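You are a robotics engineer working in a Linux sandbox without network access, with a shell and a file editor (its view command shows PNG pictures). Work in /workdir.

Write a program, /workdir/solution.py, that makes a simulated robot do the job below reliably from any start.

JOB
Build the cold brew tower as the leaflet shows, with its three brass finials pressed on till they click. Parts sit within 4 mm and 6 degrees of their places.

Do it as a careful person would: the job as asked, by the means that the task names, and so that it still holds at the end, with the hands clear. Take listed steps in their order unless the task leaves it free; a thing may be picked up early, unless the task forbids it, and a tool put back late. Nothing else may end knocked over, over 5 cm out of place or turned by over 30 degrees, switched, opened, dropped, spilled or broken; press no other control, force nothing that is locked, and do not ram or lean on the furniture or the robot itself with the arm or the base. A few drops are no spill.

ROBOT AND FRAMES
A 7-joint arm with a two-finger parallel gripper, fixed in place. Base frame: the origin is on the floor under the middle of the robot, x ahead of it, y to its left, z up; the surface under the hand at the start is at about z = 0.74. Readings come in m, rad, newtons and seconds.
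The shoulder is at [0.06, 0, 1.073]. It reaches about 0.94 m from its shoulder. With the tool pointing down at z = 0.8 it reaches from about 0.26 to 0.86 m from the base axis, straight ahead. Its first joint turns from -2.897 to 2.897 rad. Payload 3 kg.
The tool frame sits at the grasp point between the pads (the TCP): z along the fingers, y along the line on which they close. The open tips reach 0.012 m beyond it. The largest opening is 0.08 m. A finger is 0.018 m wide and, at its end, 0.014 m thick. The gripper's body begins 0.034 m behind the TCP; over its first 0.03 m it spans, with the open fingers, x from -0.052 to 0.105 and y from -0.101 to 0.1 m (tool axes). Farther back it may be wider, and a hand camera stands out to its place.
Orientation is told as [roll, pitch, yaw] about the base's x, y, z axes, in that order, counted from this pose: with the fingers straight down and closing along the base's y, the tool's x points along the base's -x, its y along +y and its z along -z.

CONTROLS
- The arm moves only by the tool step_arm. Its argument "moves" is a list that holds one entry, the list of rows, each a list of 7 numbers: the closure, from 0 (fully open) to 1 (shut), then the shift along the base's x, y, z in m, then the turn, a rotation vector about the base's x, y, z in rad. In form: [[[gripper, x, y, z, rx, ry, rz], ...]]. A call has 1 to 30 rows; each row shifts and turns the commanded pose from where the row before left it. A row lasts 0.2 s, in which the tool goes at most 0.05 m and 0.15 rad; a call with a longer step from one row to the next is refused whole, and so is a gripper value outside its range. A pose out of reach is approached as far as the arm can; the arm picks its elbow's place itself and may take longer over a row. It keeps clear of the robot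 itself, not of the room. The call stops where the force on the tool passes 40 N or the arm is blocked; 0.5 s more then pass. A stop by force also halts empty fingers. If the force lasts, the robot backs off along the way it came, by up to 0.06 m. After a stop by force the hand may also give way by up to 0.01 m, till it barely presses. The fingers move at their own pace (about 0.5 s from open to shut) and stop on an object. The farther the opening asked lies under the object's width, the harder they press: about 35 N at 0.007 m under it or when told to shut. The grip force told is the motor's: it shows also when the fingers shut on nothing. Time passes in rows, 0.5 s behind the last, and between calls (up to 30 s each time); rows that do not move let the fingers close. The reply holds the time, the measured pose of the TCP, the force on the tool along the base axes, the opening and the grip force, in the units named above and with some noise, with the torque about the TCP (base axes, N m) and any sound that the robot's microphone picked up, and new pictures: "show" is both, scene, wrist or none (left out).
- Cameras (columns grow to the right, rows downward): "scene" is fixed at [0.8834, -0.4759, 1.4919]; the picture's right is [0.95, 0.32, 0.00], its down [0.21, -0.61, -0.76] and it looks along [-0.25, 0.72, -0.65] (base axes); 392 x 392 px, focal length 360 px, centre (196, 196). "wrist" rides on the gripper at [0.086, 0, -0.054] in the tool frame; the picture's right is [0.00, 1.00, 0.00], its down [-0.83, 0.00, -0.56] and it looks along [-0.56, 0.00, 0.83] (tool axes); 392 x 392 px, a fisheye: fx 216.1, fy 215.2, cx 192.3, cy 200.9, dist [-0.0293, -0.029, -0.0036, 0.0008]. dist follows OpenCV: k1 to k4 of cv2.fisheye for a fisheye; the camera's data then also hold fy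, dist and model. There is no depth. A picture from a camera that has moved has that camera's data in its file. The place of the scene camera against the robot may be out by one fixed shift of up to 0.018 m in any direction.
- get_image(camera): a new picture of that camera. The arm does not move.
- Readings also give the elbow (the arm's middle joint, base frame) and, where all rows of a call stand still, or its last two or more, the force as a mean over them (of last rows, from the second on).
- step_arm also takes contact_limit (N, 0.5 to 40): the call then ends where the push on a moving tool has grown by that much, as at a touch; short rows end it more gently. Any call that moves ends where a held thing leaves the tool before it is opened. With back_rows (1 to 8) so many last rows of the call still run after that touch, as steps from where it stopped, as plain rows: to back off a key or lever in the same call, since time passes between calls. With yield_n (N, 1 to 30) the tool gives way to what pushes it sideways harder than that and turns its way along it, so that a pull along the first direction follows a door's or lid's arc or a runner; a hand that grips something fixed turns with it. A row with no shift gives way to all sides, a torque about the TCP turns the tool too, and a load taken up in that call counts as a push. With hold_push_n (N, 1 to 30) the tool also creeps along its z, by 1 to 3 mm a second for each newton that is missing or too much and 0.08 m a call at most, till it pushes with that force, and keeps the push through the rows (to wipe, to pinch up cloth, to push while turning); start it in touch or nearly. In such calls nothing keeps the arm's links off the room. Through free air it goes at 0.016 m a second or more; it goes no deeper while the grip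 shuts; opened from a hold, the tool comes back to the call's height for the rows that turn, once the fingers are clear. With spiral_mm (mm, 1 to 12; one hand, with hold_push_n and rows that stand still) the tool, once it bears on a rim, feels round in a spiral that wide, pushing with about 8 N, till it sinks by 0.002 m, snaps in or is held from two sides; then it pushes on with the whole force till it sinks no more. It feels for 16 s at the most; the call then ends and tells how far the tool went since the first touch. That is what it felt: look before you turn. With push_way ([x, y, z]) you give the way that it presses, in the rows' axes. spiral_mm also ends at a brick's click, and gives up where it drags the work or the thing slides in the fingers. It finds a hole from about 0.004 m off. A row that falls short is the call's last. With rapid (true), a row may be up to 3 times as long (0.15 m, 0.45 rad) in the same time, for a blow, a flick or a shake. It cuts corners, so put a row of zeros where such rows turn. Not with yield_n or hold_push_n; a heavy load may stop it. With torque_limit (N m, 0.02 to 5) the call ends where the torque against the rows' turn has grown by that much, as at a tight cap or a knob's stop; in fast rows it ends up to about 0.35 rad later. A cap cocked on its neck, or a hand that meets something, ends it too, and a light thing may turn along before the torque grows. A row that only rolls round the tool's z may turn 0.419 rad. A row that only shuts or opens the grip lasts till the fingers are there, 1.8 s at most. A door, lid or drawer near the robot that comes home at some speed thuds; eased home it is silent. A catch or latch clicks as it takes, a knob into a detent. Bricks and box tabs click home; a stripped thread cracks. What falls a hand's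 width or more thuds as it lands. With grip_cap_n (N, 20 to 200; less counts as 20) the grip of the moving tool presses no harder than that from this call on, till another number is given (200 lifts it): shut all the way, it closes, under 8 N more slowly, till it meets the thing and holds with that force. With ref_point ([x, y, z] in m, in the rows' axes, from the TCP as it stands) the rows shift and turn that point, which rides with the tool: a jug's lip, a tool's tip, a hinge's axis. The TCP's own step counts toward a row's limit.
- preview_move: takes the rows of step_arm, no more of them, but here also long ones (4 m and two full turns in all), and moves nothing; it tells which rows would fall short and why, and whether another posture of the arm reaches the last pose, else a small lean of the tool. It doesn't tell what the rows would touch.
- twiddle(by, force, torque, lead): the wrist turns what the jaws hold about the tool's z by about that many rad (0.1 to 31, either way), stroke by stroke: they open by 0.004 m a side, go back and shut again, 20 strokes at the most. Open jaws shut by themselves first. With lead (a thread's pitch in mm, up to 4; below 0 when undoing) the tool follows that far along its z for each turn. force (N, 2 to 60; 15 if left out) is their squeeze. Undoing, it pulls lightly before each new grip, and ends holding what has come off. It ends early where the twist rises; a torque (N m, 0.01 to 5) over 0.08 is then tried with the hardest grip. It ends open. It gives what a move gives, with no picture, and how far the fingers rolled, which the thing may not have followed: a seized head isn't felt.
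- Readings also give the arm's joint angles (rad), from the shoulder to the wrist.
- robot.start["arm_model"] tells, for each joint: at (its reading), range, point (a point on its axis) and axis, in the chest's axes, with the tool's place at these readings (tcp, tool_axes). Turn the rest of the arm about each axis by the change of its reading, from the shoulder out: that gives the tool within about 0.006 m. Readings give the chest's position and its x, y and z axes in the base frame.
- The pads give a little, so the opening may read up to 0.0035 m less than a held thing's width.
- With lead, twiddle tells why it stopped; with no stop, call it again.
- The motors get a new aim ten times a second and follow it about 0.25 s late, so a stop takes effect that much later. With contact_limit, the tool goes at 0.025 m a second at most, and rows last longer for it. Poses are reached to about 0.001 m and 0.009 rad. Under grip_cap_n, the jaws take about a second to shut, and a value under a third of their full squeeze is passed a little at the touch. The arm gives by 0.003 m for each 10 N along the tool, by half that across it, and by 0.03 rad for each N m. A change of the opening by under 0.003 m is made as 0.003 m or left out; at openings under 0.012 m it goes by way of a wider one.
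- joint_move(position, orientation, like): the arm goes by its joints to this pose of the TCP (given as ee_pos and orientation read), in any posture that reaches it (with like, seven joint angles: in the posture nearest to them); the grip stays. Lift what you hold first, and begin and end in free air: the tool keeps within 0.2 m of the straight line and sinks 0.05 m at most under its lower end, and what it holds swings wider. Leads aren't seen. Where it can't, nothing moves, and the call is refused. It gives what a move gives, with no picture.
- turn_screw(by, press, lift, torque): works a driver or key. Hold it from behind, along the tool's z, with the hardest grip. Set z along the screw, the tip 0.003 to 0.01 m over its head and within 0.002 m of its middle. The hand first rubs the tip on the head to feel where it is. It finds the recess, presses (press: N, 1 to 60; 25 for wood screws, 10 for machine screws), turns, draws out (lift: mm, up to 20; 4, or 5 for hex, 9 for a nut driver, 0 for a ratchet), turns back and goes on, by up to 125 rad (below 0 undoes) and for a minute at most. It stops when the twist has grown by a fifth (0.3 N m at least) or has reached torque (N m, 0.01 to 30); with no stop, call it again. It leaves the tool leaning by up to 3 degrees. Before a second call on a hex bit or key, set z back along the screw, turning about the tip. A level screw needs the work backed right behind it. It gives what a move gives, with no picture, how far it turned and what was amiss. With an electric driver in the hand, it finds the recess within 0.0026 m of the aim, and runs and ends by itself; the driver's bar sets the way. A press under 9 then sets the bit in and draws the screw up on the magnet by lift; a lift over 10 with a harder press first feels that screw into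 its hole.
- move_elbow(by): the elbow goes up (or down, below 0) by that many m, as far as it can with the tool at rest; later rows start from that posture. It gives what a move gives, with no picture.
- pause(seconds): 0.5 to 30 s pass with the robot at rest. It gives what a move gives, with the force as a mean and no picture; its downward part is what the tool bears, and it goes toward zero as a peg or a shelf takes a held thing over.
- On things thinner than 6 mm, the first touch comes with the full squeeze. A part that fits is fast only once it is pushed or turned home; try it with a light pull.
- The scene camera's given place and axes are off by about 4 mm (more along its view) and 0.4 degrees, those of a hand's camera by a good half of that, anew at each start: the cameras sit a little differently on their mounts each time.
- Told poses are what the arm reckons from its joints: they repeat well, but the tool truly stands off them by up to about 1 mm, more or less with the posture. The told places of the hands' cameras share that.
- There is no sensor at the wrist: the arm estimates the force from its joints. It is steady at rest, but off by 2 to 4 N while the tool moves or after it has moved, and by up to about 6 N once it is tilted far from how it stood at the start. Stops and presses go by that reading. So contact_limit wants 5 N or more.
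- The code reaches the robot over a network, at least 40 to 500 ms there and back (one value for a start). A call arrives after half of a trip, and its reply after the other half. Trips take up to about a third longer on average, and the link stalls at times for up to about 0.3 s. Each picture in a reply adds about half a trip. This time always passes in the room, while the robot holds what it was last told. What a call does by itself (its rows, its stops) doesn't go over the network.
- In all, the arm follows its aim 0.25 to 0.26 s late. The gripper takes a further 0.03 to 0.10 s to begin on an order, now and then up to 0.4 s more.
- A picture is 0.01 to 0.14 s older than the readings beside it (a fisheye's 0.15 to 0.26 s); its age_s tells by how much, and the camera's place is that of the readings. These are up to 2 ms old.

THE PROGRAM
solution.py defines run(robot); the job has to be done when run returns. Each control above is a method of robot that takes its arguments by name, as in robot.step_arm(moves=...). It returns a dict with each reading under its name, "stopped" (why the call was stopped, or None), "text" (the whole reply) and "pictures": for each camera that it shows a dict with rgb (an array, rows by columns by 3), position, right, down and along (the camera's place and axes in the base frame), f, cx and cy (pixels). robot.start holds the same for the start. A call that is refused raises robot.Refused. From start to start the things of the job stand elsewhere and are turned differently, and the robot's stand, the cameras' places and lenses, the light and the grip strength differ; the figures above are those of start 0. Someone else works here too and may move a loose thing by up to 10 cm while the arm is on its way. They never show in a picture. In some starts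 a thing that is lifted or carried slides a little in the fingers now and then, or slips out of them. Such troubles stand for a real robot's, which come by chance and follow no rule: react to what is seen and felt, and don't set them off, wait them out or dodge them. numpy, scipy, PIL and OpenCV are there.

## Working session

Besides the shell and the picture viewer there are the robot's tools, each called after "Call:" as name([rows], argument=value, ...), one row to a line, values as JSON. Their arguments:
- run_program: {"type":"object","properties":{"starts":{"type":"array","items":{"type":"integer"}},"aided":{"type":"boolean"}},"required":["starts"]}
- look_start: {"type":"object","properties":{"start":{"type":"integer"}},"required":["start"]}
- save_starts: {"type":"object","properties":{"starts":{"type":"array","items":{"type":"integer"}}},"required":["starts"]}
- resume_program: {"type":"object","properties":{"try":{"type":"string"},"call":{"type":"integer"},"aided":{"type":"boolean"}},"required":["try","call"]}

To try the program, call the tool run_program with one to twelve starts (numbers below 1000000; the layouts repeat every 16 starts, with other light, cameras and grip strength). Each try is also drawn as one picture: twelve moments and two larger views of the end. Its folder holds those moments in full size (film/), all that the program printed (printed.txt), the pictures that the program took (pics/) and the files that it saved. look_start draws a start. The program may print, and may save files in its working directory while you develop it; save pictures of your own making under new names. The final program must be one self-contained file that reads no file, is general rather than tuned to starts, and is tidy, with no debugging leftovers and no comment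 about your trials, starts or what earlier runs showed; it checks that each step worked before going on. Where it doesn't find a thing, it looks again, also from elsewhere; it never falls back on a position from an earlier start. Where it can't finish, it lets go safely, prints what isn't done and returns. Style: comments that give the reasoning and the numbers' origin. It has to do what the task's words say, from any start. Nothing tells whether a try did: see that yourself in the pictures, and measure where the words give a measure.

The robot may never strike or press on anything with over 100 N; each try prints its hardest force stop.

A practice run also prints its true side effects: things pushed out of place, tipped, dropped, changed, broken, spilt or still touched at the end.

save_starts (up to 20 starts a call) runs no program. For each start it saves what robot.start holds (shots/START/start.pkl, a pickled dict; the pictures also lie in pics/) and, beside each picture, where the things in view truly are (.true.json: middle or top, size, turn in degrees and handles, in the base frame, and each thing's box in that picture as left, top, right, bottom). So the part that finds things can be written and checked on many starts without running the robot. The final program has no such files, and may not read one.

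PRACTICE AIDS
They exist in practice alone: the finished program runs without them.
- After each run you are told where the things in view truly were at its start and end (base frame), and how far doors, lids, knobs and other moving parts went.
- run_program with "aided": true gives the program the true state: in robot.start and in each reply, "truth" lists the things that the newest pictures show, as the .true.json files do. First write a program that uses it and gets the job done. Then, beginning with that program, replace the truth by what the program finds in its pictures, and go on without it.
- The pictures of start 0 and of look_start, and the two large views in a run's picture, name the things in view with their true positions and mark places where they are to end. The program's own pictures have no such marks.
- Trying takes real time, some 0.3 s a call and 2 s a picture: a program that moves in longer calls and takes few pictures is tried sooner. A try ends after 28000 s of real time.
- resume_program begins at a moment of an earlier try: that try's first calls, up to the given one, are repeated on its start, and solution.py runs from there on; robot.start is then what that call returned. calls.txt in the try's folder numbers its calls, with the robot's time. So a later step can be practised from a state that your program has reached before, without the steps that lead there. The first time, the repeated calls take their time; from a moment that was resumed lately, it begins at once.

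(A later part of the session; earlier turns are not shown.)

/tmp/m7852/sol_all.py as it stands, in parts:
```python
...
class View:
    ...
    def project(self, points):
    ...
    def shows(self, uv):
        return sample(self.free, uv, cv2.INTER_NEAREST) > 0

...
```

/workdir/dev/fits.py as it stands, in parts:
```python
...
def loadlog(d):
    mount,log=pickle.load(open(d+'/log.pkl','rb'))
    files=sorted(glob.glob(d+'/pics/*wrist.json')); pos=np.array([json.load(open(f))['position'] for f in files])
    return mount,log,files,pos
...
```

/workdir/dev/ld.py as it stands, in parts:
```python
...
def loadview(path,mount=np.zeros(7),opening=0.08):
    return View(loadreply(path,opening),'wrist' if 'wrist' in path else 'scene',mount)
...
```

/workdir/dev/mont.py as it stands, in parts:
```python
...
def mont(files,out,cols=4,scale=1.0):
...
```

Call:
run_program(starts=[200,201,202,203,204,205,206,207])

```text
start 200: the program ran to its end; ended at 451 s after 143 calls; force stops 0; side effects: none; picture: runs/033_start200/film.png
truly, at the start (base frame, m): round tower base middle [0.656, 0.293, 0.753], turned 49.0 degrees; long walnut post middle [0.483, 0.6, 0.829], turned -27.0 degrees; short beech post middle [0.482, 0.544, 0.825], turned -27.0 degrees; long walnut post middle [0.527, 0.577, 0.829], turned -27.0 degrees; short beech post middle [0.527, 0.522, 0.825], turned -27.0 degrees; long walnut post middle [0.572, 0.555, 0.829], turned -27.0 degrees; short beech post middle [0.571, 0.499, 0.825], turned -27.0 degrees; three-armed shelf middle [0.381, 0.314, 0.746], turned -14.0 degrees; three-armed shelf middle [0.171, 0.446, 0.746], turned 65.0 degrees; cork coaster middle [0.596, 0.136, 0.748], turned -61.0 degrees; straight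 glass carafe middle [0.673, 0.071, 0.776], turned -69.0 degrees; white drip lid middle [0.712, 0.0, 0.748], turned 43.0 degrees; short grounds glass middle [0.781, -0.099, 0.768], turned 18.0 degrees; stemmed steel filter middle [0.59, 0.008, 0.78], turned 93.0 degrees; red shower lid middle [0.638, -0.081, 0.748], turned -32.0 degrees; tall water glass middle [0.778, 0.171, 0.777], turned -79.0 degrees
truly, at the end (base frame, m): round tower base middle [0.656, 0.293, 0.753], turned 49.0 degrees; long walnut post middle [0.721, 0.315, 0.831], turned -56.0 degrees; short beech post middle [0.297, 0.673, 0.801], turned -9.0 degrees; long walnut post middle [0.457, 0.435, 0.75], turned -25.0 degrees; short beech post middle [0.527, 0.522, 0.825], turned -27.0 degrees; long walnut post middle [0.643, 0.227, 0.831], turned -13.0 degrees; short beech post middle [0.571, 0.499, 0.825], turned -27.0 degrees; three-armed shelf middle [0.381, 0.314, 0.746], turned -14.0 degrees; three-armed shelf middle [0.171, 0.446, 0.746], turned 65.0 degrees; cork coaster middle [0.596, 0.136, 0.748], turned -61.0 degrees; straight glass carafe middle [0.673, 0.071, 0.776], turned -69.0 degrees; white drip lid middle [0.712, 0.0, 0.748], turned 43.0 degrees; short grounds glass middle [0.781, -0.099, 0.768], turned 18.0 degrees; stemmed steel filter middle [0.59, 0.008, 0.78], turned 93.0 degrees; red shower lid middle [0.638, -0.081, 0.748], turned -32.0 degrees; tall water glass middle [0.497, 0.394, 0.778], turned -50.0 degrees
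  214   !! DROP walnut post 7 [0.477 0.48  0.853] None 0.0
walnut post 2: the walnut post slipped out of the fingers
  232 again close walnut post [0.504 0.512 0.776] lean 1.57 yaw 2.67 sup 0.43
  361 again close walnut post [0.505 0.515 0.776] lean 1.57 yaw 2.67 sup 0.37
  415 again close walnut post [0.72  0.814 0.749] lean 1.57 yaw 2.34 sup 0.68
walnut post 3: no room for a grip on the walnut post
walnut post 3: no room for a grip on the walnut post
walnut post 3: no room for a grip on the walnut post
walnut post 3: no room for a grip on the walnut post
walnut post 3: no room for a grip on the walnut post
walnut post 3: no room for a grip on the walnut post
Not done: the walnut post 3 is not in place; still to be placed: walnut post 3, coaster, carafe, white lid, lower shelf, grounds glass, filter, red lid, beech post 1, beech post 2, beech post 3, upper shelf, finial 1, finial 2, finial 3, water glass, needle, blue lid
built 3 clicks 0

start 201: the program ran to its end; ended at 1514 s after 577 calls; force stops 0; side effects: none; picture: runs/033_start201/film.png
truly, at the start (base frame, m): round tower base middle [0.648, 0.294, 0.753], turned -46.0 degrees; long walnut post middle [0.503, 0.686, 0.829], turned -49.0 degrees; short beech post middle [0.482, 0.634, 0.825], turned -49.0 degrees; long walnut post middle [0.536, 0.649, 0.829], turned -49.0 degrees; short beech post middle [0.515, 0.597, 0.825], turned -49.0 degrees; long walnut post middle [0.569, 0.611, 0.829], turned -49.0 degrees; short beech post middle [0.548, 0.559, 0.825], turned -49.0 degrees; three-armed shelf middle [0.452, 0.424, 0.746], turned -29.0 degrees; three-armed shelf middle [0.326, 0.603, 0.746], turned 46.0 degrees; cork coaster middle [0.706, 0.105, 0.748], turned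 -52.0 degrees; straight glass carafe middle [0.804, 0.122, 0.776], turned 74.0 degrees; white drip lid middle [0.521, 0.185, 0.748], turned -110.0 degrees; short grounds glass middle [0.769, 0.012, 0.768], turned -68.0 degrees; stemmed steel filter middle [0.85, 0.225, 0.78], turned -71.0 degrees; red shower lid middle [0.81, -0.101, 0.748], turned -107.0 degrees; tall water glass middle [0.906, 0.001, 0.777], turned 18.0 degrees
truly, at the end (base frame, m): round tower base middle [0.648, 0.294, 0.753], turned -46.0 degrees; long walnut post middle [0.583, 0.313, 0.831], turned -72.0 degrees; short beech post middle [0.664, 0.228, 0.959], turned -126.0 degrees; long walnut post middle [0.697, 0.342, 0.831], turned 51.0 degrees; short beech post middle [0.583, 0.312, 0.959], turned -70.0 degrees; long walnut post middle [0.664, 0.228, 0.831], turned -108.0 degrees; short beech post middle [0.697, 0.342, 0.959], turned -109.0 degrees; three-armed shelf middle [0.661, 0.306, 0.892], turned -46.0 degrees; three-armed shelf middle [0.631, 0.299, 1.004], turned 74.0 degrees; cork coaster middle [0.649, 0.295, 0.77], turned -5.0 degrees; straight glass carafe middle [0.649, 0.294, 0.81], turned 97.0 degrees; white drip lid middle [0.649, 0.295, 0.848], turned -86.0 degrees; short grounds glass middle [0.648, 0.295, 0.906], turned -43.0 degrees; stemmed steel filter middle [0.648, 0.295, 0.923], turned -80.0 degrees; red shower lid middle [0.648, 0.295, 0.936], turned -73.0 degrees; tall water glass middle [0.648, 0.294, 1.027], turned 44.0 degrees
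  158 SLID blue lid hand [0.951 1.219 0.331] [46, 46, 43, 56]
  252   !! DROP walnut post 7 [0.454 0.578 0.853] thud 0.0
walnut post 2: the walnut post slipped out of the fingers
  278 again close walnut post [0.407 0.533 0.75 ] lean 1.57 yaw -2.41 sup 0.86
  327 SLID walnut post hand [-2.221  0.675 -2.591] [16, 16, 13, 37, 65]
  383 SLID walnut post hand [0.435 0.669 2.279] [3, 3, 9, -8]
  473 again close carafe [0.794 0.073 0.776] lean 0.00 yaw -0.00 sup 0.61
  490   !! DROP carafe 3 [0.793 0.073 0.909] thud 0.0
carafe: the carafe slipped out of the fingers
  508 again close carafe [0.793 0.073 0.776] lean 0.00 yaw 0.00 sup 0.61
grounds glass: the grounds glass slipped out of the fingers
filter: the filter slipped out of the fingers
beech post 1: the beech post slipped out of the fingers
finial 3: the finial slipped out of the fingers
water glass: the water glass slipped out of the fingers
The tower is built.
built 21 clicks 3

start 202: the program ran to its end; ended at 1688 s after 631 calls; force stops 0; side effects: tower carafe was dropped, not set down; tower cup was dropped, not set down; tower flask was dropped, not set down; tower filter was dropped, not set down; picture: runs/033_start202/film.png
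truly, at the start (base frame, m): round tower base middle [0.522, 0.32, 0.753], turned -43.0 degrees; long walnut post middle [0.556, 0.676, 0.829], turned -69.0 degrees; short beech post middle [0.519, 0.634, 0.825], turned -69.0 degrees; long walnut post middle [0.574, 0.629, 0.829], turned -69.0 degrees; short beech post middle [0.537, 0.588, 0.825], turned -69.0 degrees; long walnut post middle [0.592, 0.582, 0.829], turned -69.0 degrees; short beech post middle [0.555, 0.541, 0.825], turned -69.0 degrees; three-armed shelf middle [0.346, 0.423, 0.746], turned -36.0 degrees; three-armed shelf middle [0.127, 0.53, 0.746], turned 123.0 degrees; cork coaster middle [0.557, -0.054, 0.748], turned -173.0 degrees; straight glass carafe middle [0.639, 0.184, 0.776], turned -37.0 degrees; white drip lid middle [0.368, 0.144, 0.748], turned -76.0 degrees; short grounds glass middle [0.479, 0.131, 0.768], turned -115.0 degrees; stemmed steel filter middle [0.638, -0.008, 0.78], turned 34.0 degrees; red shower lid middle [0.768, 0.222, 0.748], turned -113.0 degrees; tall water glass middle [0.688, 0.075, 0.777], turned 141.0 degrees
truly, at the end (base frame, m): round tower base middle [0.522, 0.32, 0.753], turned -43.0 degrees; long walnut post middle [0.456, 0.336, 0.831], turned -82.0 degrees; short beech post middle [0.541, 0.254, 0.959], turned -97.0 degrees; long walnut post middle [0.569, 0.369, 0.831], turned 90.0 degrees; short beech post middle [0.456, 0.335, 0.959], turned -80.0 degrees; long walnut post middle [0.541, 0.254, 0.831], turned -109.0 degrees; short beech post middle [0.569, 0.37, 0.959], turned -100.0 degrees; three-armed shelf middle [0.534, 0.332, 1.004], turned -43.0 degrees; three-armed shelf middle [0.505, 0.324, 0.892], turned 77.0 degrees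; cork coaster middle [0.522, 0.32, 0.77], turned -119.0 degrees; straight glass carafe middle [0.522, 0.32, 0.81], turned 74.0 degrees; short grounds glass middle [0.522, 0.32, 0.906], turned -98.0 degrees; stemmed steel filter middle [0.522, 0.319, 0.923], turned 69.0 degrees; red shower lid middle [0.522, 0.32, 0.936], turned -96.0 degrees; tall water glass middle [0.522, 0.319, 1.027], turned -151.0 degrees; brass valve needle middle [0.522, 0.319, 1.047], turned -78.0 degrees
  231   !! DROP walnut post 7 [0.474 0.591 0.855] thud 0.0
walnut post 2: the walnut post slipped out of the fingers
  253 again close walnut post [0.427 0.494 0.75 ] lean 1.57 yaw -2.99 sup 0.76
  299 SLID walnut post hand [-1.57   0.66  -1.048] [45, 45, 58, 60, 56]
  450   !! DROP carafe 4 [0.638 0.184 0.933] thud 0.0
carafe: the carafe slipped out of the fingers
  473 again close carafe [0.641 0.184 0.776] lean 0.00 yaw -0.00 sup 0.64
  553 SLID white lid hand [-0.072  0.062  4.543] [-7, -7, 59, 56]
  632   !! DROP grounds glass 4 [0.479 0.13  0.92 ] thud 0.0
grounds glass: the grounds glass slipped out of the fingers
  654 again close grounds glass [0.478 0.13  0.769] lean 0.00 yaw -0.00 sup 0.52
filter: the filter slipped out of the fingers
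water glass: the water glass slipped out of the fingers
water glass: the water glass is nowhere to be seen
The tower is built.
built 21 clicks 3

start 203: the program ran to its end; ended at 1264 s after 559 calls; force stops 0; side effects: none; picture: runs/033_start203/film.png
truly, at the start (base frame, m): round tower base middle [0.574, 0.276, 0.753], turned -49.0 degrees; long walnut post middle [0.453, 0.641, 0.829], turned -52.0 degrees; short beech post middle [0.429, 0.59, 0.825], turned -52.0 degrees; long walnut post middle [0.484, 0.601, 0.829], turned -52.0 degrees; short beech post middle [0.46, 0.551, 0.825], turned -52.0 degrees; long walnut post middle [0.515, 0.562, 0.829], turned -52.0 degrees; short beech post middle [0.491, 0.511, 0.825], turned -52.0 degrees; three-armed shelf middle [0.629, 0.68, 0.746], turned -10.0 degrees; three-armed shelf middle [0.315, 0.435, 0.746], turned 129.0 degrees; cork coaster middle [0.721, -0.061, 0.748], turned -39.0 degrees; straight glass carafe middle [0.944, -0.031, 0.776], turned 25.0 degrees; white drip lid middle [0.775, -0.155, 0.748], turned -121.0 degrees; short grounds glass middle [0.848, 0.105, 0.768], turned -135.0 degrees; stemmed steel filter middle [0.782, 0.039, 0.78], turned -86.0 degrees; red shower lid middle [0.864, -0.127, 0.748], turned 165.0 degrees; tall water glass middle [0.767, 0.192, 0.777], turned 106.0 degrees
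truly, at the end (base frame, m): round tower base middle [0.574, 0.276, 0.753], turned -49.0 degrees; long walnut post middle [0.51, 0.298, 0.831], turned -77.0 degrees; short beech post middle [0.626, 0.32, 0.959], turned -80.0 degrees; long walnut post middle [0.587, 0.209, 0.831], turned -114.0 degrees; short beech post middle [0.587, 0.209, 0.959], turned -114.0 degrees; long walnut post middle [0.626, 0.32, 0.831], turned -74.0 degrees; short beech post middle [0.51, 0.298, 0.959], turned -68.0 degrees; three-armed shelf middle [0.578, 0.259, 1.004], turned -169.0 degrees; three-armed shelf middle [0.558, 0.281, 0.892], turned 71.0 degrees; cork coaster middle [0.574, 0.276, 0.77], turned 8.0 degrees; straight glass carafe middle [0.574, 0.275, 0.81], turned 160.0 degrees; white drip lid middle [0.575, 0.276, 0.848], turned -67.0 degrees; short grounds glass middle [0.574, 0.275, 0.906], turned -115.0 degrees; stemmed steel filter middle [0.574, 0.276, 0.923], turned -60.0 degrees; red shower lid middle [0.574, 0.276, 0.936], turned -159.0 degrees; tall water glass middle [0.575, 0.276, 1.027], turned 159.0 degrees
  253   !! DROP walnut post 0 [0.47  0.471 0.854] thud 0.0
walnut post 2: the walnut post slipped out of the fingers
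  267 again close walnut post [0.432 0.495 0.821] lean 0.00 yaw -0.00 sup 0.83
  417   !! DROP carafe 7 [0.394 0.319 0.956] thud 0.0
carafe: the carafe slipped out of the fingers
  435 again close carafe [0.375 0.324 0.776] lean 0.00 yaw -0.00 sup 0.52
  594   !! DROP grounds glass 3 [0.848 0.106 0.896] thud 0.0
grounds glass: the grounds glass slipped out of the fingers
  608 again close grounds glass [0.847 0.106 0.768] lean 0.00 yaw -0.00 sup 0.62
  662   !! DROP filter 7 [0.727 0.13  0.834] thud 0.0
filter: the filter slipped out of the fingers
  679 again close filter [0.747 0.103 0.78 ] lean 0.00 yaw -0.00 sup 0.83
water glass: the water glass slipped out of the fingers
The tower is built.
built 21 clicks 3

start 204: the program ran to its end; ended at 698 s after 278 calls; force stops 0; side effects: none; picture: runs/033_start204/film.png
truly, at the start (base frame, m): round tower base middle [0.524, 0.312, 0.753], turned -48.0 degrees; long walnut post middle [0.498, 0.722, 0.829], turned -50.0 degrees; short beech post middle [0.476, 0.671, 0.825], turned -50.0 degrees; long walnut post middle [0.531, 0.684, 0.829], turned -50.0 degrees; short beech post middle [0.508, 0.633, 0.825], turned -50.0 degrees; long walnut post middle [0.563, 0.646, 0.829], turned -50.0 degrees; short beech post middle [0.54, 0.594, 0.825], turned -50.0 degrees; three-armed shelf middle [0.423, 0.53, 0.746], turned 147.0 degrees; three-armed shelf middle [0.245, 0.454, 0.746], turned -145.0 degrees; cork coaster middle [0.438, 0.118, 0.748], turned -53.0 degrees; straight glass carafe middle [0.578, 0.15, 0.776], turned -52.0 degrees; white drip lid middle [0.37, 0.24, 0.748], turned 165.0 degrees; short grounds glass middle [0.725, -0.139, 0.768], turned 60.0 degrees; stemmed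 steel filter middle [0.698, 0.246, 0.78], turned 72.0 degrees; red shower lid middle [0.738, 0.006, 0.748], turned 63.0 degrees; tall water glass middle [0.558, 0.0, 0.777], turned 48.0 degrees
truly, at the end (base frame, m): round tower base middle [0.524, 0.312, 0.753], turned -48.0 degrees; long walnut post middle [0.459, 0.333, 0.831], turned -65.0 degrees; short beech post middle [0.476, 0.671, 0.825], turned -50.0 degrees; long walnut post middle [0.575, 0.357, 0.831], turned 106.0 degrees; short beech post middle [0.508, 0.633, 0.825], turned -50.0 degrees; long walnut post middle [0.537, 0.246, 0.831], turned -105.0 degrees; short beech post middle [0.54, 0.594, 0.825], turned -50.0 degrees; three-armed shelf middle [0.42, 0.526, 0.746], turned 143.0 degrees; three-armed shelf middle [0.527, 0.296, 0.892], turned -169.0 degrees; cork coaster middle [0.524, 0.312, 0.77], turned -28.0 degrees; straight glass carafe middle [0.524, 0.311, 0.81], turned -5.0 degrees; white drip lid middle [0.523, 0.312, 0.848], turned 170.0 degrees; short grounds glass middle [0.522, 0.312, 0.906], turned 106.0 degrees; stemmed steel filter middle [0.749, 0.284, 0.751], turned 143.0 degrees; red shower lid middle [0.738, 0.006, 0.748], turned 63.0 degrees; tall water glass middle [0.558, 0.0, 0.777], turned 48.0 degrees
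  177   !! DROP walnut post 6 [0.462 0.625 0.854] None 0.0
walnut post 2: the walnut post slipped out of the fingers
  199 again close walnut post [0.362 0.646 0.75 ] lean 1.57 yaw -2.75 sup 0.82
  242 SLID walnut post hand [-14.181  -0.286  11.186] [26, 26, 32, 36, 29]
  248   !! pushed [ 0.775  0.54  16.724] [-1.4, -0.3, 10.6]
  248 SLID walnut post touch [ 14.706   0.    -10.523] [44, 39, 49, 48, 43]
  248   !! peck walnut post 2 17.0197
  258   !! pushed [ 0.806  0.173 16.764] [-1.0, -0.7, 9.3]
  259   !! peck walnut post 2 16.7642
carafe: the carafe slipped out of the fingers
grounds glass: the grounds glass slipped out of the fingers
filter: the filter slipped out of the fingers
filter: no room for a grip on the filter
filter: no room for a grip on the filter
filter: no room for a grip on the filter
filter: no room for a grip on the filter
filter: no room for a grip on the filter
Not done: the filter is not in place; still to be placed: filter, red lid, beech post 1, beech post 2, beech post 3, upper shelf, finial 1, finial 2, finial 3, water glass, needle, blue lid
built 9 clicks 0

start 205: the program ran to its end; ended at 1241 s after 434 calls; force stops 0; side effects: none; picture: runs/033_start205/film.png
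truly, at the start (base frame, m): round tower base middle [0.508, 0.281, 0.753], turned -41.0 degrees; long walnut post middle [0.506, 0.693, 0.829], turned -49.0 degrees; short beech post middle [0.484, 0.641, 0.825], turned -49.0 degrees; long walnut post middle [0.538, 0.655, 0.829], turned -49.0 degrees; short beech post middle [0.517, 0.603, 0.825], turned -49.0 degrees; long walnut post middle [0.571, 0.617, 0.829], turned -49.0 degrees; short beech post middle [0.549, 0.565, 0.825], turned -49.0 degrees; three-armed shelf middle [0.336, 0.412, 0.746], turned -35.0 degrees; three-armed shelf middle [0.16, 0.514, 0.746], turned 148.0 degrees; cork coaster middle [0.732, 0.259, 0.748], turned 172.0 degrees; straight glass carafe middle [0.618, 0.147, 0.776], turned -170.0 degrees; white drip lid middle [0.78, 0.182, 0.748], turned 24.0 degrees; short grounds glass middle [0.658, 0.353, 0.768], turned 54.0 degrees; stemmed steel filter middle [0.739, -0.036, 0.78], turned 104.0 degrees; red shower lid middle [0.675, 0.018, 0.748], turned -5.0 degrees; tall water glass middle [0.67, 0.495, 0.777], turned 11.0 degrees
truly, at the end (base frame, m): round tower base middle [0.508, 0.281, 0.753], turned -41.0 degrees; long walnut post middle [0.441, 0.294, 0.831], turned -68.0 degrees; short beech post middle [0.484, 0.641, 0.825], turned -49.0 degrees; long walnut post middle [0.553, 0.332, 0.831], turned 4.0 degrees; short beech post middle [0.517, 0.603, 0.825], turned -49.0 degrees; long walnut post middle [0.53, 0.216, 0.831], turned -104.0 degrees; short beech post middle [0.549, 0.565, 0.825], turned -49.0 degrees; three-armed shelf middle [0.52, 0.293, 0.892], turned -42.0 degrees; three-armed shelf middle [0.16, 0.514, 0.746], turned 148.0 degrees; cork coaster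 middle [0.508, 0.281, 0.77], turned -138.0 degrees; straight glass carafe middle [0.507, 0.281, 0.81], turned -34.0 degrees; white drip lid middle [0.507, 0.28, 0.848], turned 61.0 degrees; short grounds glass middle [0.695, 0.404, 0.768], turned 53.0 degrees; stemmed steel filter middle [0.739, -0.036, 0.78], turned 104.0 degrees; red shower lid middle [0.675, 0.018, 0.748], turned -5.0 degrees; tall water glass middle [0.67, 0.495, 0.777], turned 11.0 degrees
  181   !! DROP walnut post 6 [0.536 0.415 0.853] thud 0.0
walnut post 2: the walnut post slipped out of the fingers
  199 again close walnut post [0.569 0.381 0.749] lean 1.57 yaw -0.73 sup 0.75
  318 SLID walnut post hand [-4.905  0.32   5.038] [45, 45, 45, 46, 44]
  326   !! pushed [ 0.98   0.25  16.728] [0.8, 0.0, 9.5]
  326 SLID walnut post touch [ 7.678 -0.135 -5.698] [58, 52, 61, 65, 62]
  326   !! peck walnut post 2 16.2268
  451   !! DROP carafe 7 [0.613 0.153 0.957] thud 0.0
carafe: the carafe slipped out of the fingers
  472 again close carafe [0.619 0.146 0.776] lean 0.00 yaw 0.10 sup 0.58
grounds glass: the grounds glass slipped out of the fingers
grounds glass: the grounds glass is nowhere to be seen
grounds glass: the grounds glass is nowhere to be seen
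grounds glass: the grounds glass is nowhere to be seen
grounds glass: the grounds glass is nowhere to be seen
grounds glass: the grounds glass is nowhere to be seen
Not done: the grounds glass is not in place; still to be placed: grounds glass, filter, red lid, beech post 1, beech post 2, beech post 3, upper shelf, finial 1, finial 2, finial 3, water glass, needle, blue lid
built 8 clicks 0

start 206: the program ran to its end; ended at 1516 s after 598 calls; force stops 0; side effects: none; picture: runs/033_start206/film.png
truly, at the start (base frame, m): round tower base middle [0.485, 0.369, 0.753], turned -46.0 degrees; long walnut post middle [0.41, 0.713, 0.829], turned -57.0 degrees; short beech post middle [0.381, 0.665, 0.825], turned -57.0 degrees; long walnut post middle [0.437, 0.671, 0.829], turned -57.0 degrees; short beech post middle [0.408, 0.623, 0.825], turned -57.0 degrees; long walnut post middle [0.464, 0.628, 0.829], turned -57.0 degrees; short beech post middle [0.435, 0.58, 0.825], turned -57.0 degrees; three-armed shelf middle [0.32, 0.513, 0.746], turned -134.0 degrees; three-armed shelf middle [0.195, 0.732, 0.746], turned 39.0 degrees; cork coaster middle [0.493, 0.148, 0.748], turned 60.0 degrees; straight glass carafe middle [0.576, 0.219, 0.776], turned 113.0 degrees; white drip lid middle [0.677, -0.048, 0.748], turned 84.0 degrees; short grounds glass middle [0.733, 0.426, 0.768], turned 154.0 degrees; stemmed steel filter middle [0.66, 0.078, 0.78], turned 11.0 degrees; red shower lid middle [0.773, 0.206, 0.748], turned 164.0 degrees; tall water glass middle [0.628, 0.47, 0.777], turned 140.0 degrees
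truly, at the end (base frame, m): round tower base middle [0.485, 0.369, 0.753], turned -46.0 degrees; long walnut post middle [0.42, 0.387, 0.831], turned -75.0 degrees; short beech post middle [0.42, 0.388, 0.959], turned -75.0 degrees; long walnut post middle [0.502, 0.303, 0.831], turned -103.0 degrees; short beech post middle [0.535, 0.416, 0.959], turned -96.0 degrees; long walnut post middle [0.535, 0.416, 0.831], turned 113.0 degrees; short beech post middle [0.502, 0.303, 0.959], turned -100.0 degrees; three-armed shelf middle [0.49, 0.352, 1.004], turned -166.0 degrees; three-armed shelf middle [0.498, 0.38, 0.892], turned -46.0 degrees; cork coaster middle [0.485, 0.368, 0.77], turned 87.0 degrees; straight glass carafe middle [0.485, 0.367, 0.81], turned -48.0 degrees; white drip lid middle [0.484, 0.367, 0.848], turned 134.0 degrees; short grounds glass middle [0.487, 0.368, 0.906], turned 143.0 degrees; stemmed steel filter middle [0.486, 0.368, 0.923], turned 45.0 degrees; red shower lid middle [0.486, 0.368, 0.936], turned -162.0 degrees; tall water glass middle [0.485, 0.368, 1.027], turned 142.0 degrees
   57   !! outline water glass [0.628 0.468 0.741] 0.41
  232   !! DROP walnut post 5 [0.401 0.587 0.855] thud 0.0
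walnut post 2: the walnut post slipped out of the fingers
  250 again close walnut post [0.329 0.61  0.762] lean 1.79 yaw 3.07 sup 0.54
  293 SLID walnut post hand [ 1.314 -0.236  0.877] [51, 51, 56, 47, 49]
  421   !! DROP carafe 7 [0.567 0.238 0.955] thud 0.0
carafe: the carafe slipped out of the fingers
  456 again close carafe [0.594 0.28  0.766] lean 1.57 yaw 2.72 sup 0.43
  487 again close finial [0.698 0.253 0.752] lean 0.00 yaw -0.00 sup 0.80
  579 SLID carafe hand [ 2.332 -0.229  0.544] [7, 7, 71, 73, 68]
grounds glass: the grounds glass slipped out of the fingers
filter: the filter slipped out of the fingers
water glass: the water glass slipped out of the fingers
The tower is built.
built 21 clicks 3

start 207: the program ran to its end; ended at 713 s after 278 calls; force stops 0; side effects: none; picture: runs/033_start207/film.png
truly, at the start (base frame, m): round tower base middle [0.438, 0.368, 0.753], turned -45.0 degrees; long walnut post middle [0.413, 0.789, 0.829], turned -79.0 degrees; short beech post middle [0.369, 0.755, 0.825], turned -79.0 degrees; long walnut post middle [0.423, 0.74, 0.829], turned -79.0 degrees; short beech post middle [0.378, 0.706, 0.825], turned -79.0 degrees; long walnut post middle [0.432, 0.691, 0.829], turned -79.0 degrees; short beech post middle [0.388, 0.657, 0.825], turned -79.0 degrees; three-armed shelf middle [0.195, 0.401, 0.746], turned -58.0 degrees; three-armed shelf middle [0.108, 0.684, 0.746], turned 11.0 degrees; cork coaster middle [0.59, 0.011, 0.748], turned -46.0 degrees; straight glass carafe middle [0.56, 0.468, 0.776], turned -23.0 degrees; white drip lid middle [0.751, 0.291, 0.748], turned -126.0 degrees; short grounds glass middle [0.602, 0.131, 0.768], turned 50.0 degrees; stemmed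 steel filter middle [0.675, 0.319, 0.78], turned -37.0 degrees; red shower lid middle [0.752, 0.096, 0.748], turned -62.0 degrees; tall water glass middle [0.8, 0.206, 0.777], turned 69.0 degrees
truly, at the end (base frame, m): round tower base middle [0.438, 0.368, 0.753], turned -45.0 degrees; long walnut post middle [0.372, 0.385, 0.831], turned -74.0 degrees; short beech post middle [0.369, 0.755, 0.825], turned -79.0 degrees; long walnut post middle [0.487, 0.415, 0.831], turned -174.0 degrees; short beech post middle [0.378, 0.706, 0.825], turned -79.0 degrees; long walnut post middle [0.456, 0.302, 0.831], turned -104.0 degrees; short beech post middle [0.388, 0.657, 0.825], turned -79.0 degrees; three-armed shelf middle [0.195, 0.401, 0.746], turned -58.0 degrees; three-armed shelf middle [0.45, 0.379, 0.892], turned -45.0 degrees; cork coaster middle [0.438, 0.368, 0.77], turned -32.0 degrees; straight glass carafe middle [0.437, 0.367, 0.81], turned -34.0 degrees; white drip lid middle [0.437, 0.367, 0.848], turned -22.0 degrees; short grounds glass middle [0.438, 0.367, 0.906], turned 80.0 degrees; stemmed steel filter middle [0.734, 0.359, 0.751], turned -59.0 degrees; red shower lid middle [0.752, 0.096, 0.748], turned -62.0 degrees; tall water glass middle [0.8, 0.206, 0.777], turned 69.0 degrees
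  224   !! DROP walnut post 7 [0.318 0.72  0.853] thud 0.0
walnut post 2: the walnut post slipped out of the fingers
  243 again close walnut post [0.252 0.707 0.75 ] lean 1.57 yaw -2.96 sup 0.75
  412   !! DROP carafe 6 [0.56  0.468 0.955] thud 0.0
carafe: the carafe slipped out of the fingers
  430 again close carafe [0.564 0.47  0.776] lean 0.00 yaw -0.00 sup 0.55
  454 SLID carafe hand [ 1.424 -0.998  0.191] [66, 66, 58, 68]
  547 SLID shelf hand [-1.313 -0.482 -0.08 ] [78, 78, 70, 88]
  581   !! DROP grounds glass 5 [0.578 0.19  0.841] thud 0.0
grounds glass: the grounds glass slipped out of the fingers
  599 again close grounds glass [0.593 0.158 0.769] lean 0.00 yaw -0.00 sup 0.70
filter: the filter slipped out of the fingers
filter: no room for a grip on the filter
filter: no room for a grip on the filter
filter: no room for a grip on the filter
filter: no room for a grip on the filter
filter: no room for a grip on the filter
Not done: the filter is not in place; still to be placed: filter, red lid, beech post 1, beech post 2, beech post 3, upper shelf, finial 1, finial 2, finial 3, water glass, needle, blue lid
built 9 clicks 0
```

```bash
cd /workdir; grep -n "DROP" runs/033_start205/notes.txt | cut -c1-200; awk '/DROP grounds/{f=1} f' runs/033_start205/notes.txt | head -24 | cut -c1-230; ls runs/033_start205/pics | wc -l; cat dev/fits.py dev/mont.py
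```

```text
49:  181   !! DROP walnut post 6 [0.536 0.415 0.853] thud 0.0
156:  451   !! DROP carafe 7 [0.613 0.153 0.957] thud 0.0
228:  618   !! DROP grounds glass 7 [0.659 0.351 0.965] thud 0.0
  618   !! DROP grounds glass 7 [0.659 0.351 0.965] thud 0.0
  622   !! the held thing left the tool {} [ 0.63  0.63 -0.13  1.26  0.04  1.43 -0.2 ]
PRINT grounds glass: the grounds glass slipped out of the fingers
  628   rated 10/0.00(0.659 0.351 0.768 y-0.00 l0.00) -0/0.00(0.508 0.278 0.906 y-1.24 l0.00) -7/0.31(0.577 0.523 0.767 y2.24 l1.57) -14/0.29(0.562 0.542 0.767 y-0.88 l1.57)
  628 again grounds glass [0.659 0.351 0.768] lean 0.00 sup 0.00
  632   rated 10/0.00(0.659 0.351 0.768 y-0.00 l0.00) -0/0.00(0.508 0.278 0.906 y-1.24 l0.00) -63/0.27(0.984 0.222 0.767 y-3.12 l1.57) -80/0.25(0.691 0.393 0.768 y-0.00 l0.00)
  632 again grounds glass [0.659 0.351 0.768] lean 0.00 sup 0.00
  639   rated 10/0.00(0.659 0.351 0.768 y-0.00 l0.00) -0/0.00(0.508 0.278 0.906 y-1.24 l0.00) -64/0.16(0.395 0.540 0.768 y-0.00 l0.00) -71/0.19(0.589 0.646 0.767 y-1.83 l1.57)
  639 again grounds glass [0.659 0.351 0.768] lean 0.00 sup 0.00
  646   rated 10/0.00(0.659 0.351 0.768 y-0.00 l0.00) -20/0.13(0.402 0.390 0.767 y-1.63 l1.57) -28/0.13(0.393 0.354 0.767 y1.42 l1.57) -76/0.17(0.518 0.262 0.906 y-1.24 l0.00)
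  646 again grounds glass [0.659 0.351 0.768] lean 0.00 sup 0.00
  653   rated 10/0.00(0.659 0.351 0.768 y-0.00 l0.00) -61/0.24(1.049 0.167 0.767 y-3.14 l1.57) -76/0.17(0.518 0.262 0.906 y-1.24 l0.00) -81/0.17(1.050 0.145 0.767 y0.28 l1.57)
  653 again grounds glass [0.659 0.351 0.768] lean 0.00 sup 0.00
  660   rated 10/0.00(0.659 0.351 0.768 y-0.00 l0.00) -76/0.17(0.518 0.262 0.906 y-1.24 l0.00) -164/0.22(0.691 0.396 0.767 y-0.00 l0.00) -211/0.19(0.686 0.402 0.766 y-0.65 l1.57)
  660 again grounds glass [0.659 0.351 0.768] lean 0.00 sup 0.00
  668   rated 10/0.00(0.659 0.351 0.768 y-0.00 l0.00) -0/0.00(0.508 0.278 0.906 y-1.24 l0.00) -13/0.26(0.538 0.356 0.767 y2.98 l1.57) -17/0.28(0.583 0.563 0.767 y-2.42 l1.57)
  668 again grounds glass [0.659 0.351 0.768] lean 0.00 sup 0.00
  676   rated 10/0.00(0.659 0.351 0.768 y-0.00 l0.00) -7/0.24(0.583 0.231 0.767 y2.92 l1.57) -15/0.09(0.571 0.231 0.767 y-0.36 l1.57) -25/0.25(0.443 0.251 0.767 y-0.80 l1.57)
  676 again grounds glass [0.659 0.351 0.768] lean 0.00 sup 0.00
  683   rated 10/0.00(0.659 0.351 0.768 y-0.00 l0.00) -17/0.27(0.408 -0.090 0.767 y-0.91 l1.57) -34/0.26(0.410 -0.026 0.767 y2.35 l1.57) -38/0.17(0.409 -0.100 0.767 y2.24 l1.57)
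  683 again grounds glass [0.659 0.351 0.768] lean 0.00 sup 0.00
  689 elbow 0.0411 0.0033 [ 0.025 -0.032 -0.033  0.005  0.021  0.001 -0.011] [ 0.1 -0.3  0.3] None
  692   rated 10/0.00(0.659 0.351 0.768 y-0.00 l0.00) -50/0.20(0.676 0.366 0.768 y-0.00 l0.00) -51/0.20(0.676 0.365 0.768 y-0.00 l0.00) -100/0.20(0.525 0.267 0.906 y-1.24 l0.00)
  692 again grounds glass [0.659 0.351 0.768] lean 0.00 sup 0.00
356
"""python3 dev/fits.py RUN [kind-substr] [tag,tag] [box] -> /tmp/f.png ; green = before, yellow = after"""
from ld import *
def loadlog(d):
    mount,log=pickle.load(open(d+'/log.pkl','rb'))
    files=sorted(glob.glob(d+'/pics/*wrist.json')); pos=np.array([json.load(open(f))['position'] for f in files])
    return mount,log,files,pos
def fits(d,kind='',tags=None):
    mount,log,files,pos=loadlog(d); out=[]
    for e in log:
        if e[0]!='fit' or kind not in e[4][0] or (tags and e[1] not in tags): continue
        i=np.argmin(np.linalg.norm(pos-e[2],axis=1)); f=files[i].replace('.json','.png')
        rep=loadreply(f,e[3]['opening'])
        v=View(rep,'wrist',mount); out.append(dict(tag=e[1],file=f,view=v,reply=e[3],before=Part(*e[4]),after=Part(*e[5]),sup=e[6],others=[Part(*o) for o in e[7]]))
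    return out
if __name__=='__main__':
    a=sys.argv+['']*6; F=fits(a[1],a[2],a[3].split(',') if a[3] else None); box=int(a[4] or 200); ims=[]
    if a[5]: F=F[slice(*[int(x) if x else None for x in a[5].split(':')])]
    for f in F:
        g=min(2.5,200/np.percentile(f['view'].rgb,98))
        im=overlay(f['view'],[f['before'],f['after']],f['others'],scale=max(1,round(480/box)),box=box,gain=g)
        cv2.putText(im,'%s %s %s %.2f'%(f['file'][-13:-10],f['tag'],f['after'].kind,f['sup']),(3,14),0,.5,(0,0,255),1); ims.append(im)
    mont(ims,'/tmp/f.png',min(len(ims),3)); print(len(ims))
import sys,cv2,numpy as np
def mont(files,out,cols=4,scale=1.0):
    ims=[]
    for f in files:
        im=cv2.imread(f) if isinstance(f,str) else f
        im=cv2.resize(im,None,fx=scale,fy=scale,interpolation=cv2.INTER_CUBIC)
        if isinstance(f,str): cv2.putText(im,f.split('/')[-1],(3,14),0,0.5,(0,255,255),1)
        ims.append(im)
    h=max(i.shape[0] for i in ims); w=max(i.shape[1] for i in ims)
    ims=[np.pad(i,((0,h-i.shape[0]),(0,w-i.shape[1]),(0,0))) for i in ims]
    while len(ims)%cols: ims.append(np.zeros_like(ims[0]))
    cv2.imwrite(out,np.vstack([np.hstack(ims[i:i+cols]) for i in range(0,len(ims),cols)]))
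if __name__=='__main__':
    mont(sys.argv[4:],sys.argv[1],int(sys.argv[2]),float(sys.argv[3]))
```

View /workdir/runs/033_start205/film.png

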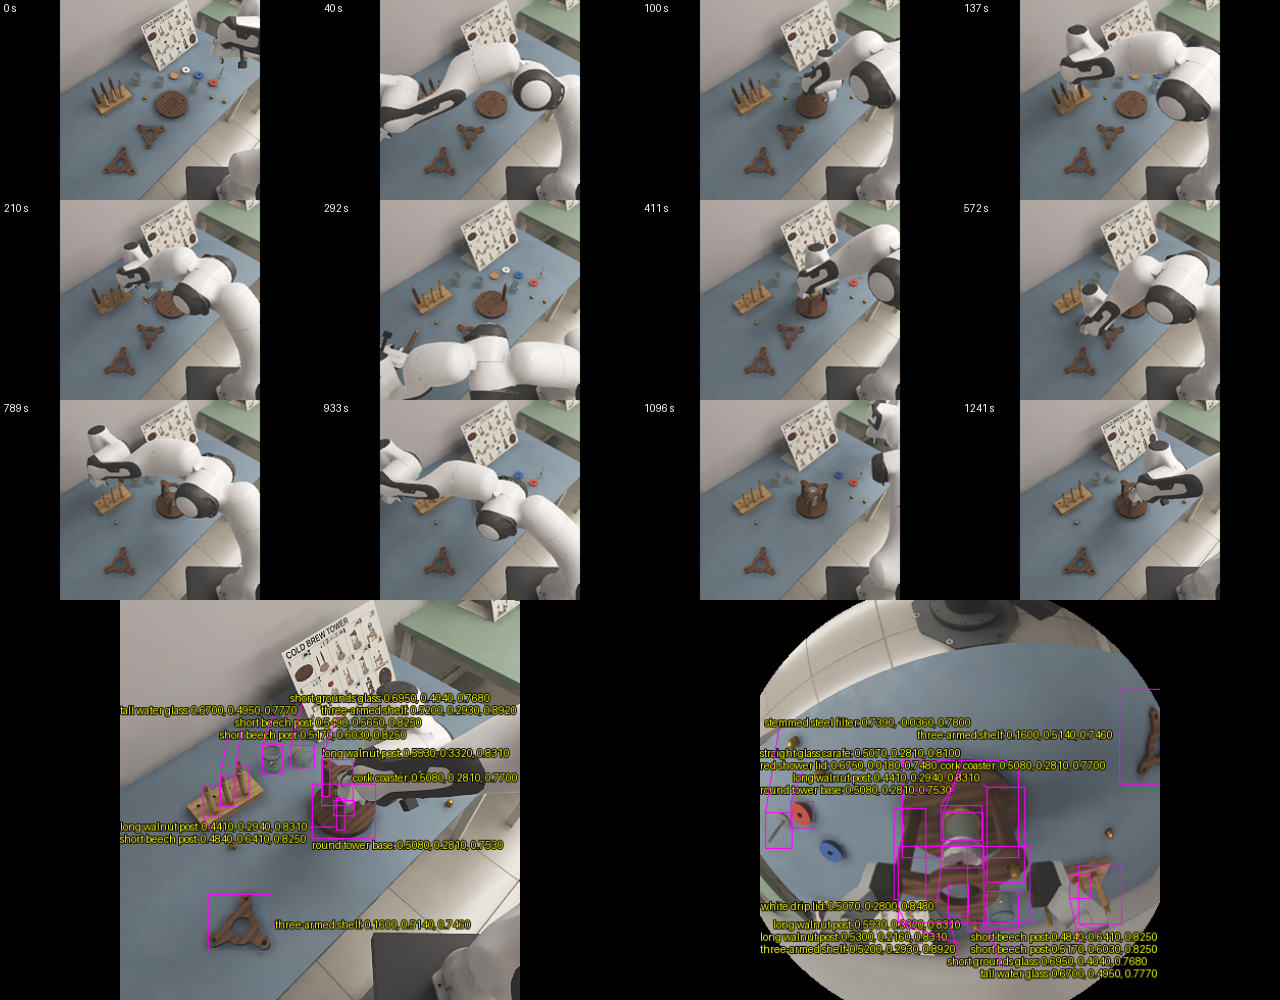

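```bash
cd /workdir/dev; cat > crop.py <<'EOF'
"""crop.py RUN x y z first_pic n [box] : crops of the wrist pictures nearest to a point"""
from fits import *
d='/workdir/runs/'+sys.argv[1]; P=np.array([float(x) for x in sys.argv[2:5]]); mount,log,files,pos=loadlog(d); box=int(sys.argv[7]) if len(sys.argv)>7 else 110
C=[]
for f,p in zip(files,pos):
    if int(os.path.basename(f)[:3])<int(sys.argv[5]): continue
    if np.linalg.norm(p-P)<.45 and not any(np.linalg.norm(p-c[2])<.01 for c in C):
        v=loadview(f.replace('.json','.png'),mount,.07); uv=v.project(P[None])
        if v.shows(uv)[0]: C.append((np.linalg.norm(p-P),f,p,v,uv[0]))
ims=[]
for _,f,p,v,uv in sorted(C,key=lambda c:c[0])[:int(sys.argv[6])]:
    a=np.clip(uv-box/2,0,392-box).astype(int); im=cv2.resize(v.rgb[a[1]:a[1]+box,a[0]:a[0]+box,::-1].astype(np.uint8),(330,330),interpolation=cv2.INTER_CUBIC); cv2.putText(im,os.path.basename(f)[:3],(3,14),0,.5,(0,0,255),1); ims.append(im)
mont(ims,'/tmp/f.png',min(len(ims),4))
EOF
ls ../runs/033_start205/pics | tail -2; python3 crop.py 033_start205 .695 .404 .768 85 4
```

```text
488_wrist.json
488_wrist.png
```

View /tmp/f.png

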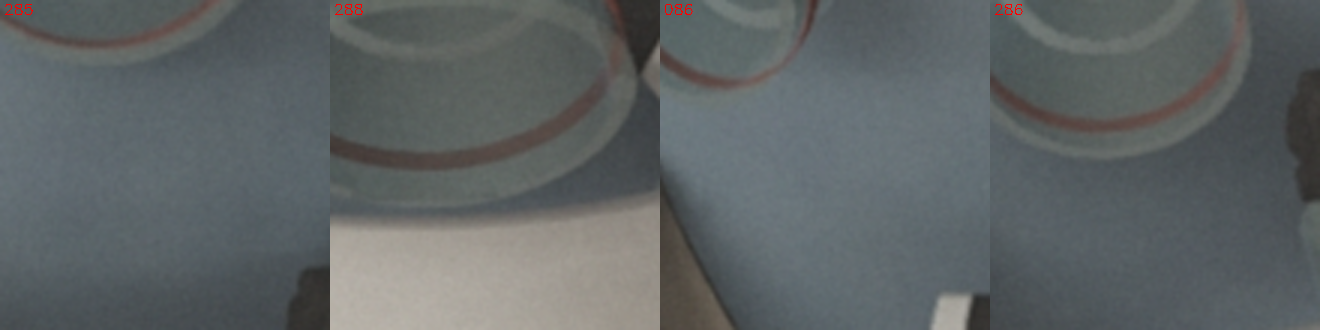

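```bash
cd /workdir/dev; python3 crop.py 033_start205 .695 .404 .768 292 4
```

```text
(no output)
```

View /tmp/f.png

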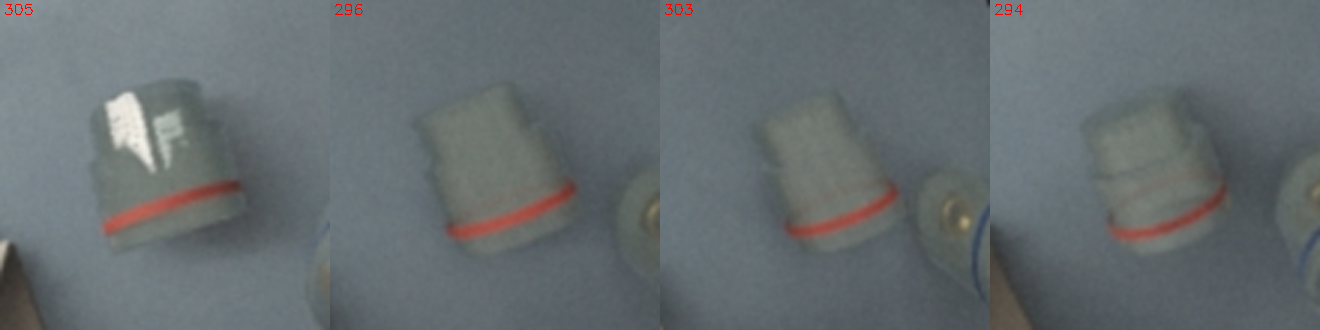

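```bash
cd /workdir/runs; grep -H "again close" 029*/notes.txt 032*/notes.txt 033*/notes.txt | grep -E "glass|carafe|filter" | grep -v "lean 0.00" | cut -c1-140; grep -n -A14 "DROP water" 033_start202/notes.txt | cut -c1-200; grep "again close water\|nowhere" 033_start202/notes.txt; awk '/DROP walnut/{f=1} f' 033_start200/notes.txt | grep -v "locate\|elbow" | head -60 | cut -c1-190 | grep -v "hover\|hand \|touch\|placed\|free\|miss\|down\|ref "
```

```text
029_start55/notes.txt: 1092 again close water glass [ 0.625 -0.076  0.769] lean 1.57 yaw -1.59 sup 0.49
032_start70/notes.txt:  360 again close carafe [0.688 0.274 0.765] lean 1.57 yaw 1.89 sup 0.47
033_start202/notes.txt: 1261 again close water glass [0.781 0.084 0.769] lean 1.57 yaw 0.11 sup 0.42
033_start202/notes.txt: 1421 again close water glass [0.781 0.084 0.769] lean 1.57 yaw 0.11 sup 0.42
033_start204/notes.txt:  661 again close filter [0.888 0.241 0.751] lean 1.76 yaw 2.19 sup 0.45
033_start206/notes.txt:  456 again close carafe [0.594 0.28  0.766] lean 1.57 yaw 2.72 sup 0.43
033_start207/notes.txt:  674 again close filter [0.795 0.395 0.752] lean 1.76 yaw 2.08 sup 0.51
411: 1227   !! DROP water glass 5 [0.687 0.075 0.963] thud 0.0
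412- 1232   !! the held thing left the tool {} [ 0.35  0.3  -0.26  1.79  0.09  1.08 -0.05]
413-PRINT water glass: the water glass slipped out of the fingers
414- 1238   rated 10/0.00(0.687 0.075 0.777 y0.00 l0.00) -0/0.00(0.521 0.318 1.028 y-1.29 l0.00) -12/0.29(0.551 -0.122 0.769 y-0.79 l1.57) -12/0.31(0.776 0.083 0.769 y0.09 l1.57)
415- 1238 again water glass [0.687 0.075 0.777] lean 0.00 sup 0.00
416- 1242 elbow 0.028 0.0008 [-0.001 -0.016  0.002  0.005 -0.005  0.004  0.002] [-0.31  -0.315 -0.3  ] None
417- 1245   rated 74/0.40(0.781 0.083 0.769 y0.10 l1.57) 10/0.00(0.687 0.075 0.777 y0.00 l0.00) 3/0.34(0.913 0.269 0.769 y2.44 l1.57) -0/0.00(0.521 0.318 1.028 y-1.29 l0.00)
418- 1245 again water glass [0.781 0.083 0.769] lean 1.57 sup 0.40
419- 1252 elbow 0.0301 0.0028 [-0.016 -0.019  0.023  0.007 -0.014  0.001  0.006] [0.073 0.261 0.2  ] None
420- 1261   rated 95/0.42(0.781 0.084 0.769 y0.11 l1.57) 92/0.41(0.781 0.084 0.769 y0.11 l1.57) 10/0.00(0.687 0.075 0.777 y0.00 l0.00) -189/0.13(0.777 0.074 0.777 y-0.00 l0.00)
421- 1261 again close water glass [0.781 0.084 0.769] lean 1.57 yaw 0.11 sup 0.42
422- 1270   rated 108/0.40(0.781 0.084 0.769 y0.11 l1.57) 10/0.00(0.687 0.075 0.777 y0.00 l0.00) 0/0.33(0.468 0.391 0.769 y-1.38 l1.57) -0/0.00(0.521 0.318 1.028 y-1.29 l0.00)
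423- 1270 again water glass [0.781 0.084 0.769] lean 1.57 sup 0.40
424- 1278   rated 47/0.42(0.516 -0.097 0.769 y2.35 l1.57) 10/0.00(0.687 0.075 0.777 y0.00 l0.00) -0/0.00(0.521 0.318 1.028 y-1.29 l0.00) -50/0.24(0.603 -0.184 0.769 y-0.79 l1.57)
425- 1278 again water glass [ 0.516 -0.097  0.769] lean 1.57 sup 0.42
 1261 again close water glass [0.781 0.084 0.769] lean 1.57 yaw 0.11 sup 0.42
 1318 again close water glass [0.687 0.075 0.777] lean 0.00 yaw 0.00 sup 0.00
PRINT water glass: the water glass is nowhere to be seen
 1421 again close water glass [0.781 0.084 0.769] lean 1.57 yaw 0.11 sup 0.42
  214   !! DROP walnut post 7 [0.477 0.48  0.853] None 0.0
  218   !! the held thing left the tool {} [ 0.79  0.32  0.08  1.81 -0.03  1.    0.68]
PRINT walnut post 2: the walnut post slipped out of the fingers
  225   rated 11/0.38(0.467 0.475 0.821 y-0.00 l0.00) 10/0.00(0.477 0.480 0.821 y0.00 l0.00) 9/0.37(0.454 0.451 0.821 y-0.00 l0.00) -1/0.33(0.478 0.479 0.821 y0.00 l0.00)
  225 again walnut post [0.467 0.475 0.821] lean 0.00 sup 0.38
  232   rated 43/0.43(0.504 0.512 0.776 y2.67 l1.57) 39/0.42(0.458 0.454 0.821 y-0.00 l0.00) 14/0.38(0.469 0.481 0.821 y-0.00 l0.00) 10/0.36(0.485 0.522 0.776 y-0.49 l1.55)
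  232 again close walnut post [0.504 0.512 0.776] lean 1.57 yaw 2.67 sup 0.43
  232 === park beech post [0.297 0.674 0.801] 0.0
  232 plan beech post r 0.69 twist 1.40 pitch 0.00 lower 0.00
  253 gripped beech post 0.0183 34.9 servo 0.2
  277 plan walnut post r 0.73 twist 0.00 pitch 0.00 lower 0.00
  296 gripped walnut post 0.0183 35.4 servo 0.3
  328 === walnut post 3 (call 119)
  328 plan walnut post r 0.70 twist 1.74 pitch -0.59 lower 0.00
  339 plan walnut post r 0.71 twist 1.73 pitch -0.73 lower 0.00
  352   rated 48/0.57(0.505 0.515 0.776 y2.66 l1.57) 45/0.73(0.305 0.663 0.821 y-0.00 l0.00) 38/0.51(0.444 0.423 0.821 y-0.00 l0.00) 18/0.42(0.467 0.479 0.821 y-0.00 l0.00)
  352 again walnut post [0.505 0.515 0.776] lean 1.57 sup 0.57
  361   rated 17/0.37(0.505 0.515 0.776 y2.67 l1.57) 13/0.40(0.479 0.483 0.821 y-0.00 l0.00) 10/0.00(0.506 0.518 0.776 y2.67 l1.57) -8/0.28(0.471 0.460 0.821 y-0.00 l0.00)
  361 again close walnut post [0.505 0.515 0.776] lean 1.57 yaw 2.67 sup 0.37
  368   rated 71/0.47(0.511 0.516 0.777 y2.67 l1.57) 10/0.00(0.506 0.518 0.776 y2.67 l1.57) -22/0.09(0.448 0.400 0.821 y-0.00 l0.00) -70/0.12(0.470 0.458 0.821 y-0.00 l0.00)
  368 again walnut post [0.511 0.516 0.777] lean 1.57 sup 0.47
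  377   rated 66/0.45(0.510 0.514 0.776 y2.69 l1.57) 10/0.00(0.506 0.518 0.776 y2.67 l1.57) -11/0.26(0.286 0.686 0.821 y-0.00 l0.00) -98/0.14(0.492 0.502 0.821 y-0.00 l0.00)
  377 again walnut post [0.51  0.514 0.776] lean 1.57 sup 0.45
  385   rated 57/0.42(0.506 0.517 0.777 y2.67 l1.57) 10/0.00(0.506 0.518 0.776 y2.67 l1.57) -20/0.26(0.438 0.399 0.821 y-0.00 l0.00) -40/0.15(0.419 0.382 0.821 y-0.00 l0.00)
  385 again walnut post [0.506 0.517 0.777] lean 1.57 sup 0.42
  395   rated 69/0.46(0.506 0.516 0.777 y2.66 l1.57) 54/0.47(0.982 0.305 0.749 y0.02 l1.57) 50/0.46(1.011 0.406 0.749 y0.21 l1.57) 42/0.43(0.999 0.306 0.749 y-3.04 l1.57)
  395 again walnut post [0.506 0.516 0.777] lean 1.57 sup 0.46
  405   rated 64/0.49(0.701 0.833 0.749 y2.35 l1.57) 44/0.43(0.708 0.826 0.749 y-0.80 l1.57) 41/0.41(0.506 0.518 0.776 y2.63 l1.57) 10/0.00(0.506 0.518 0.776 y2.67 l1.57)
  405 again walnut post [0.701 0.833 0.749] lean 1.57 sup 0.49
  415   rated 56/0.68(0.720 0.814 0.749 y2.34 l1.57) 50/0.63(0.736 0.798 0.749 y-0.80 l1.57) 49/0.63(0.729 0.805 0.749 y2.34 l1.57) 29/0.45(0.746 0.785 0.749 y2.19 l1.57)
  415 again close walnut post [0.72  0.814 0.749] lean 1.57 yaw 2.34 sup 0.68
PRINT walnut post 3: no room for a grip on the walnut post
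PRINT walnut post 3: no room for a grip on the walnut post
PRINT walnut post 3: no room for a grip on the walnut post
PRINT walnut post 3: no room for a grip on the walnut post
PRINT walnut post 3: no room for a grip on the walnut post
PRINT walnut post 3: no room for a grip on the walnut post
```

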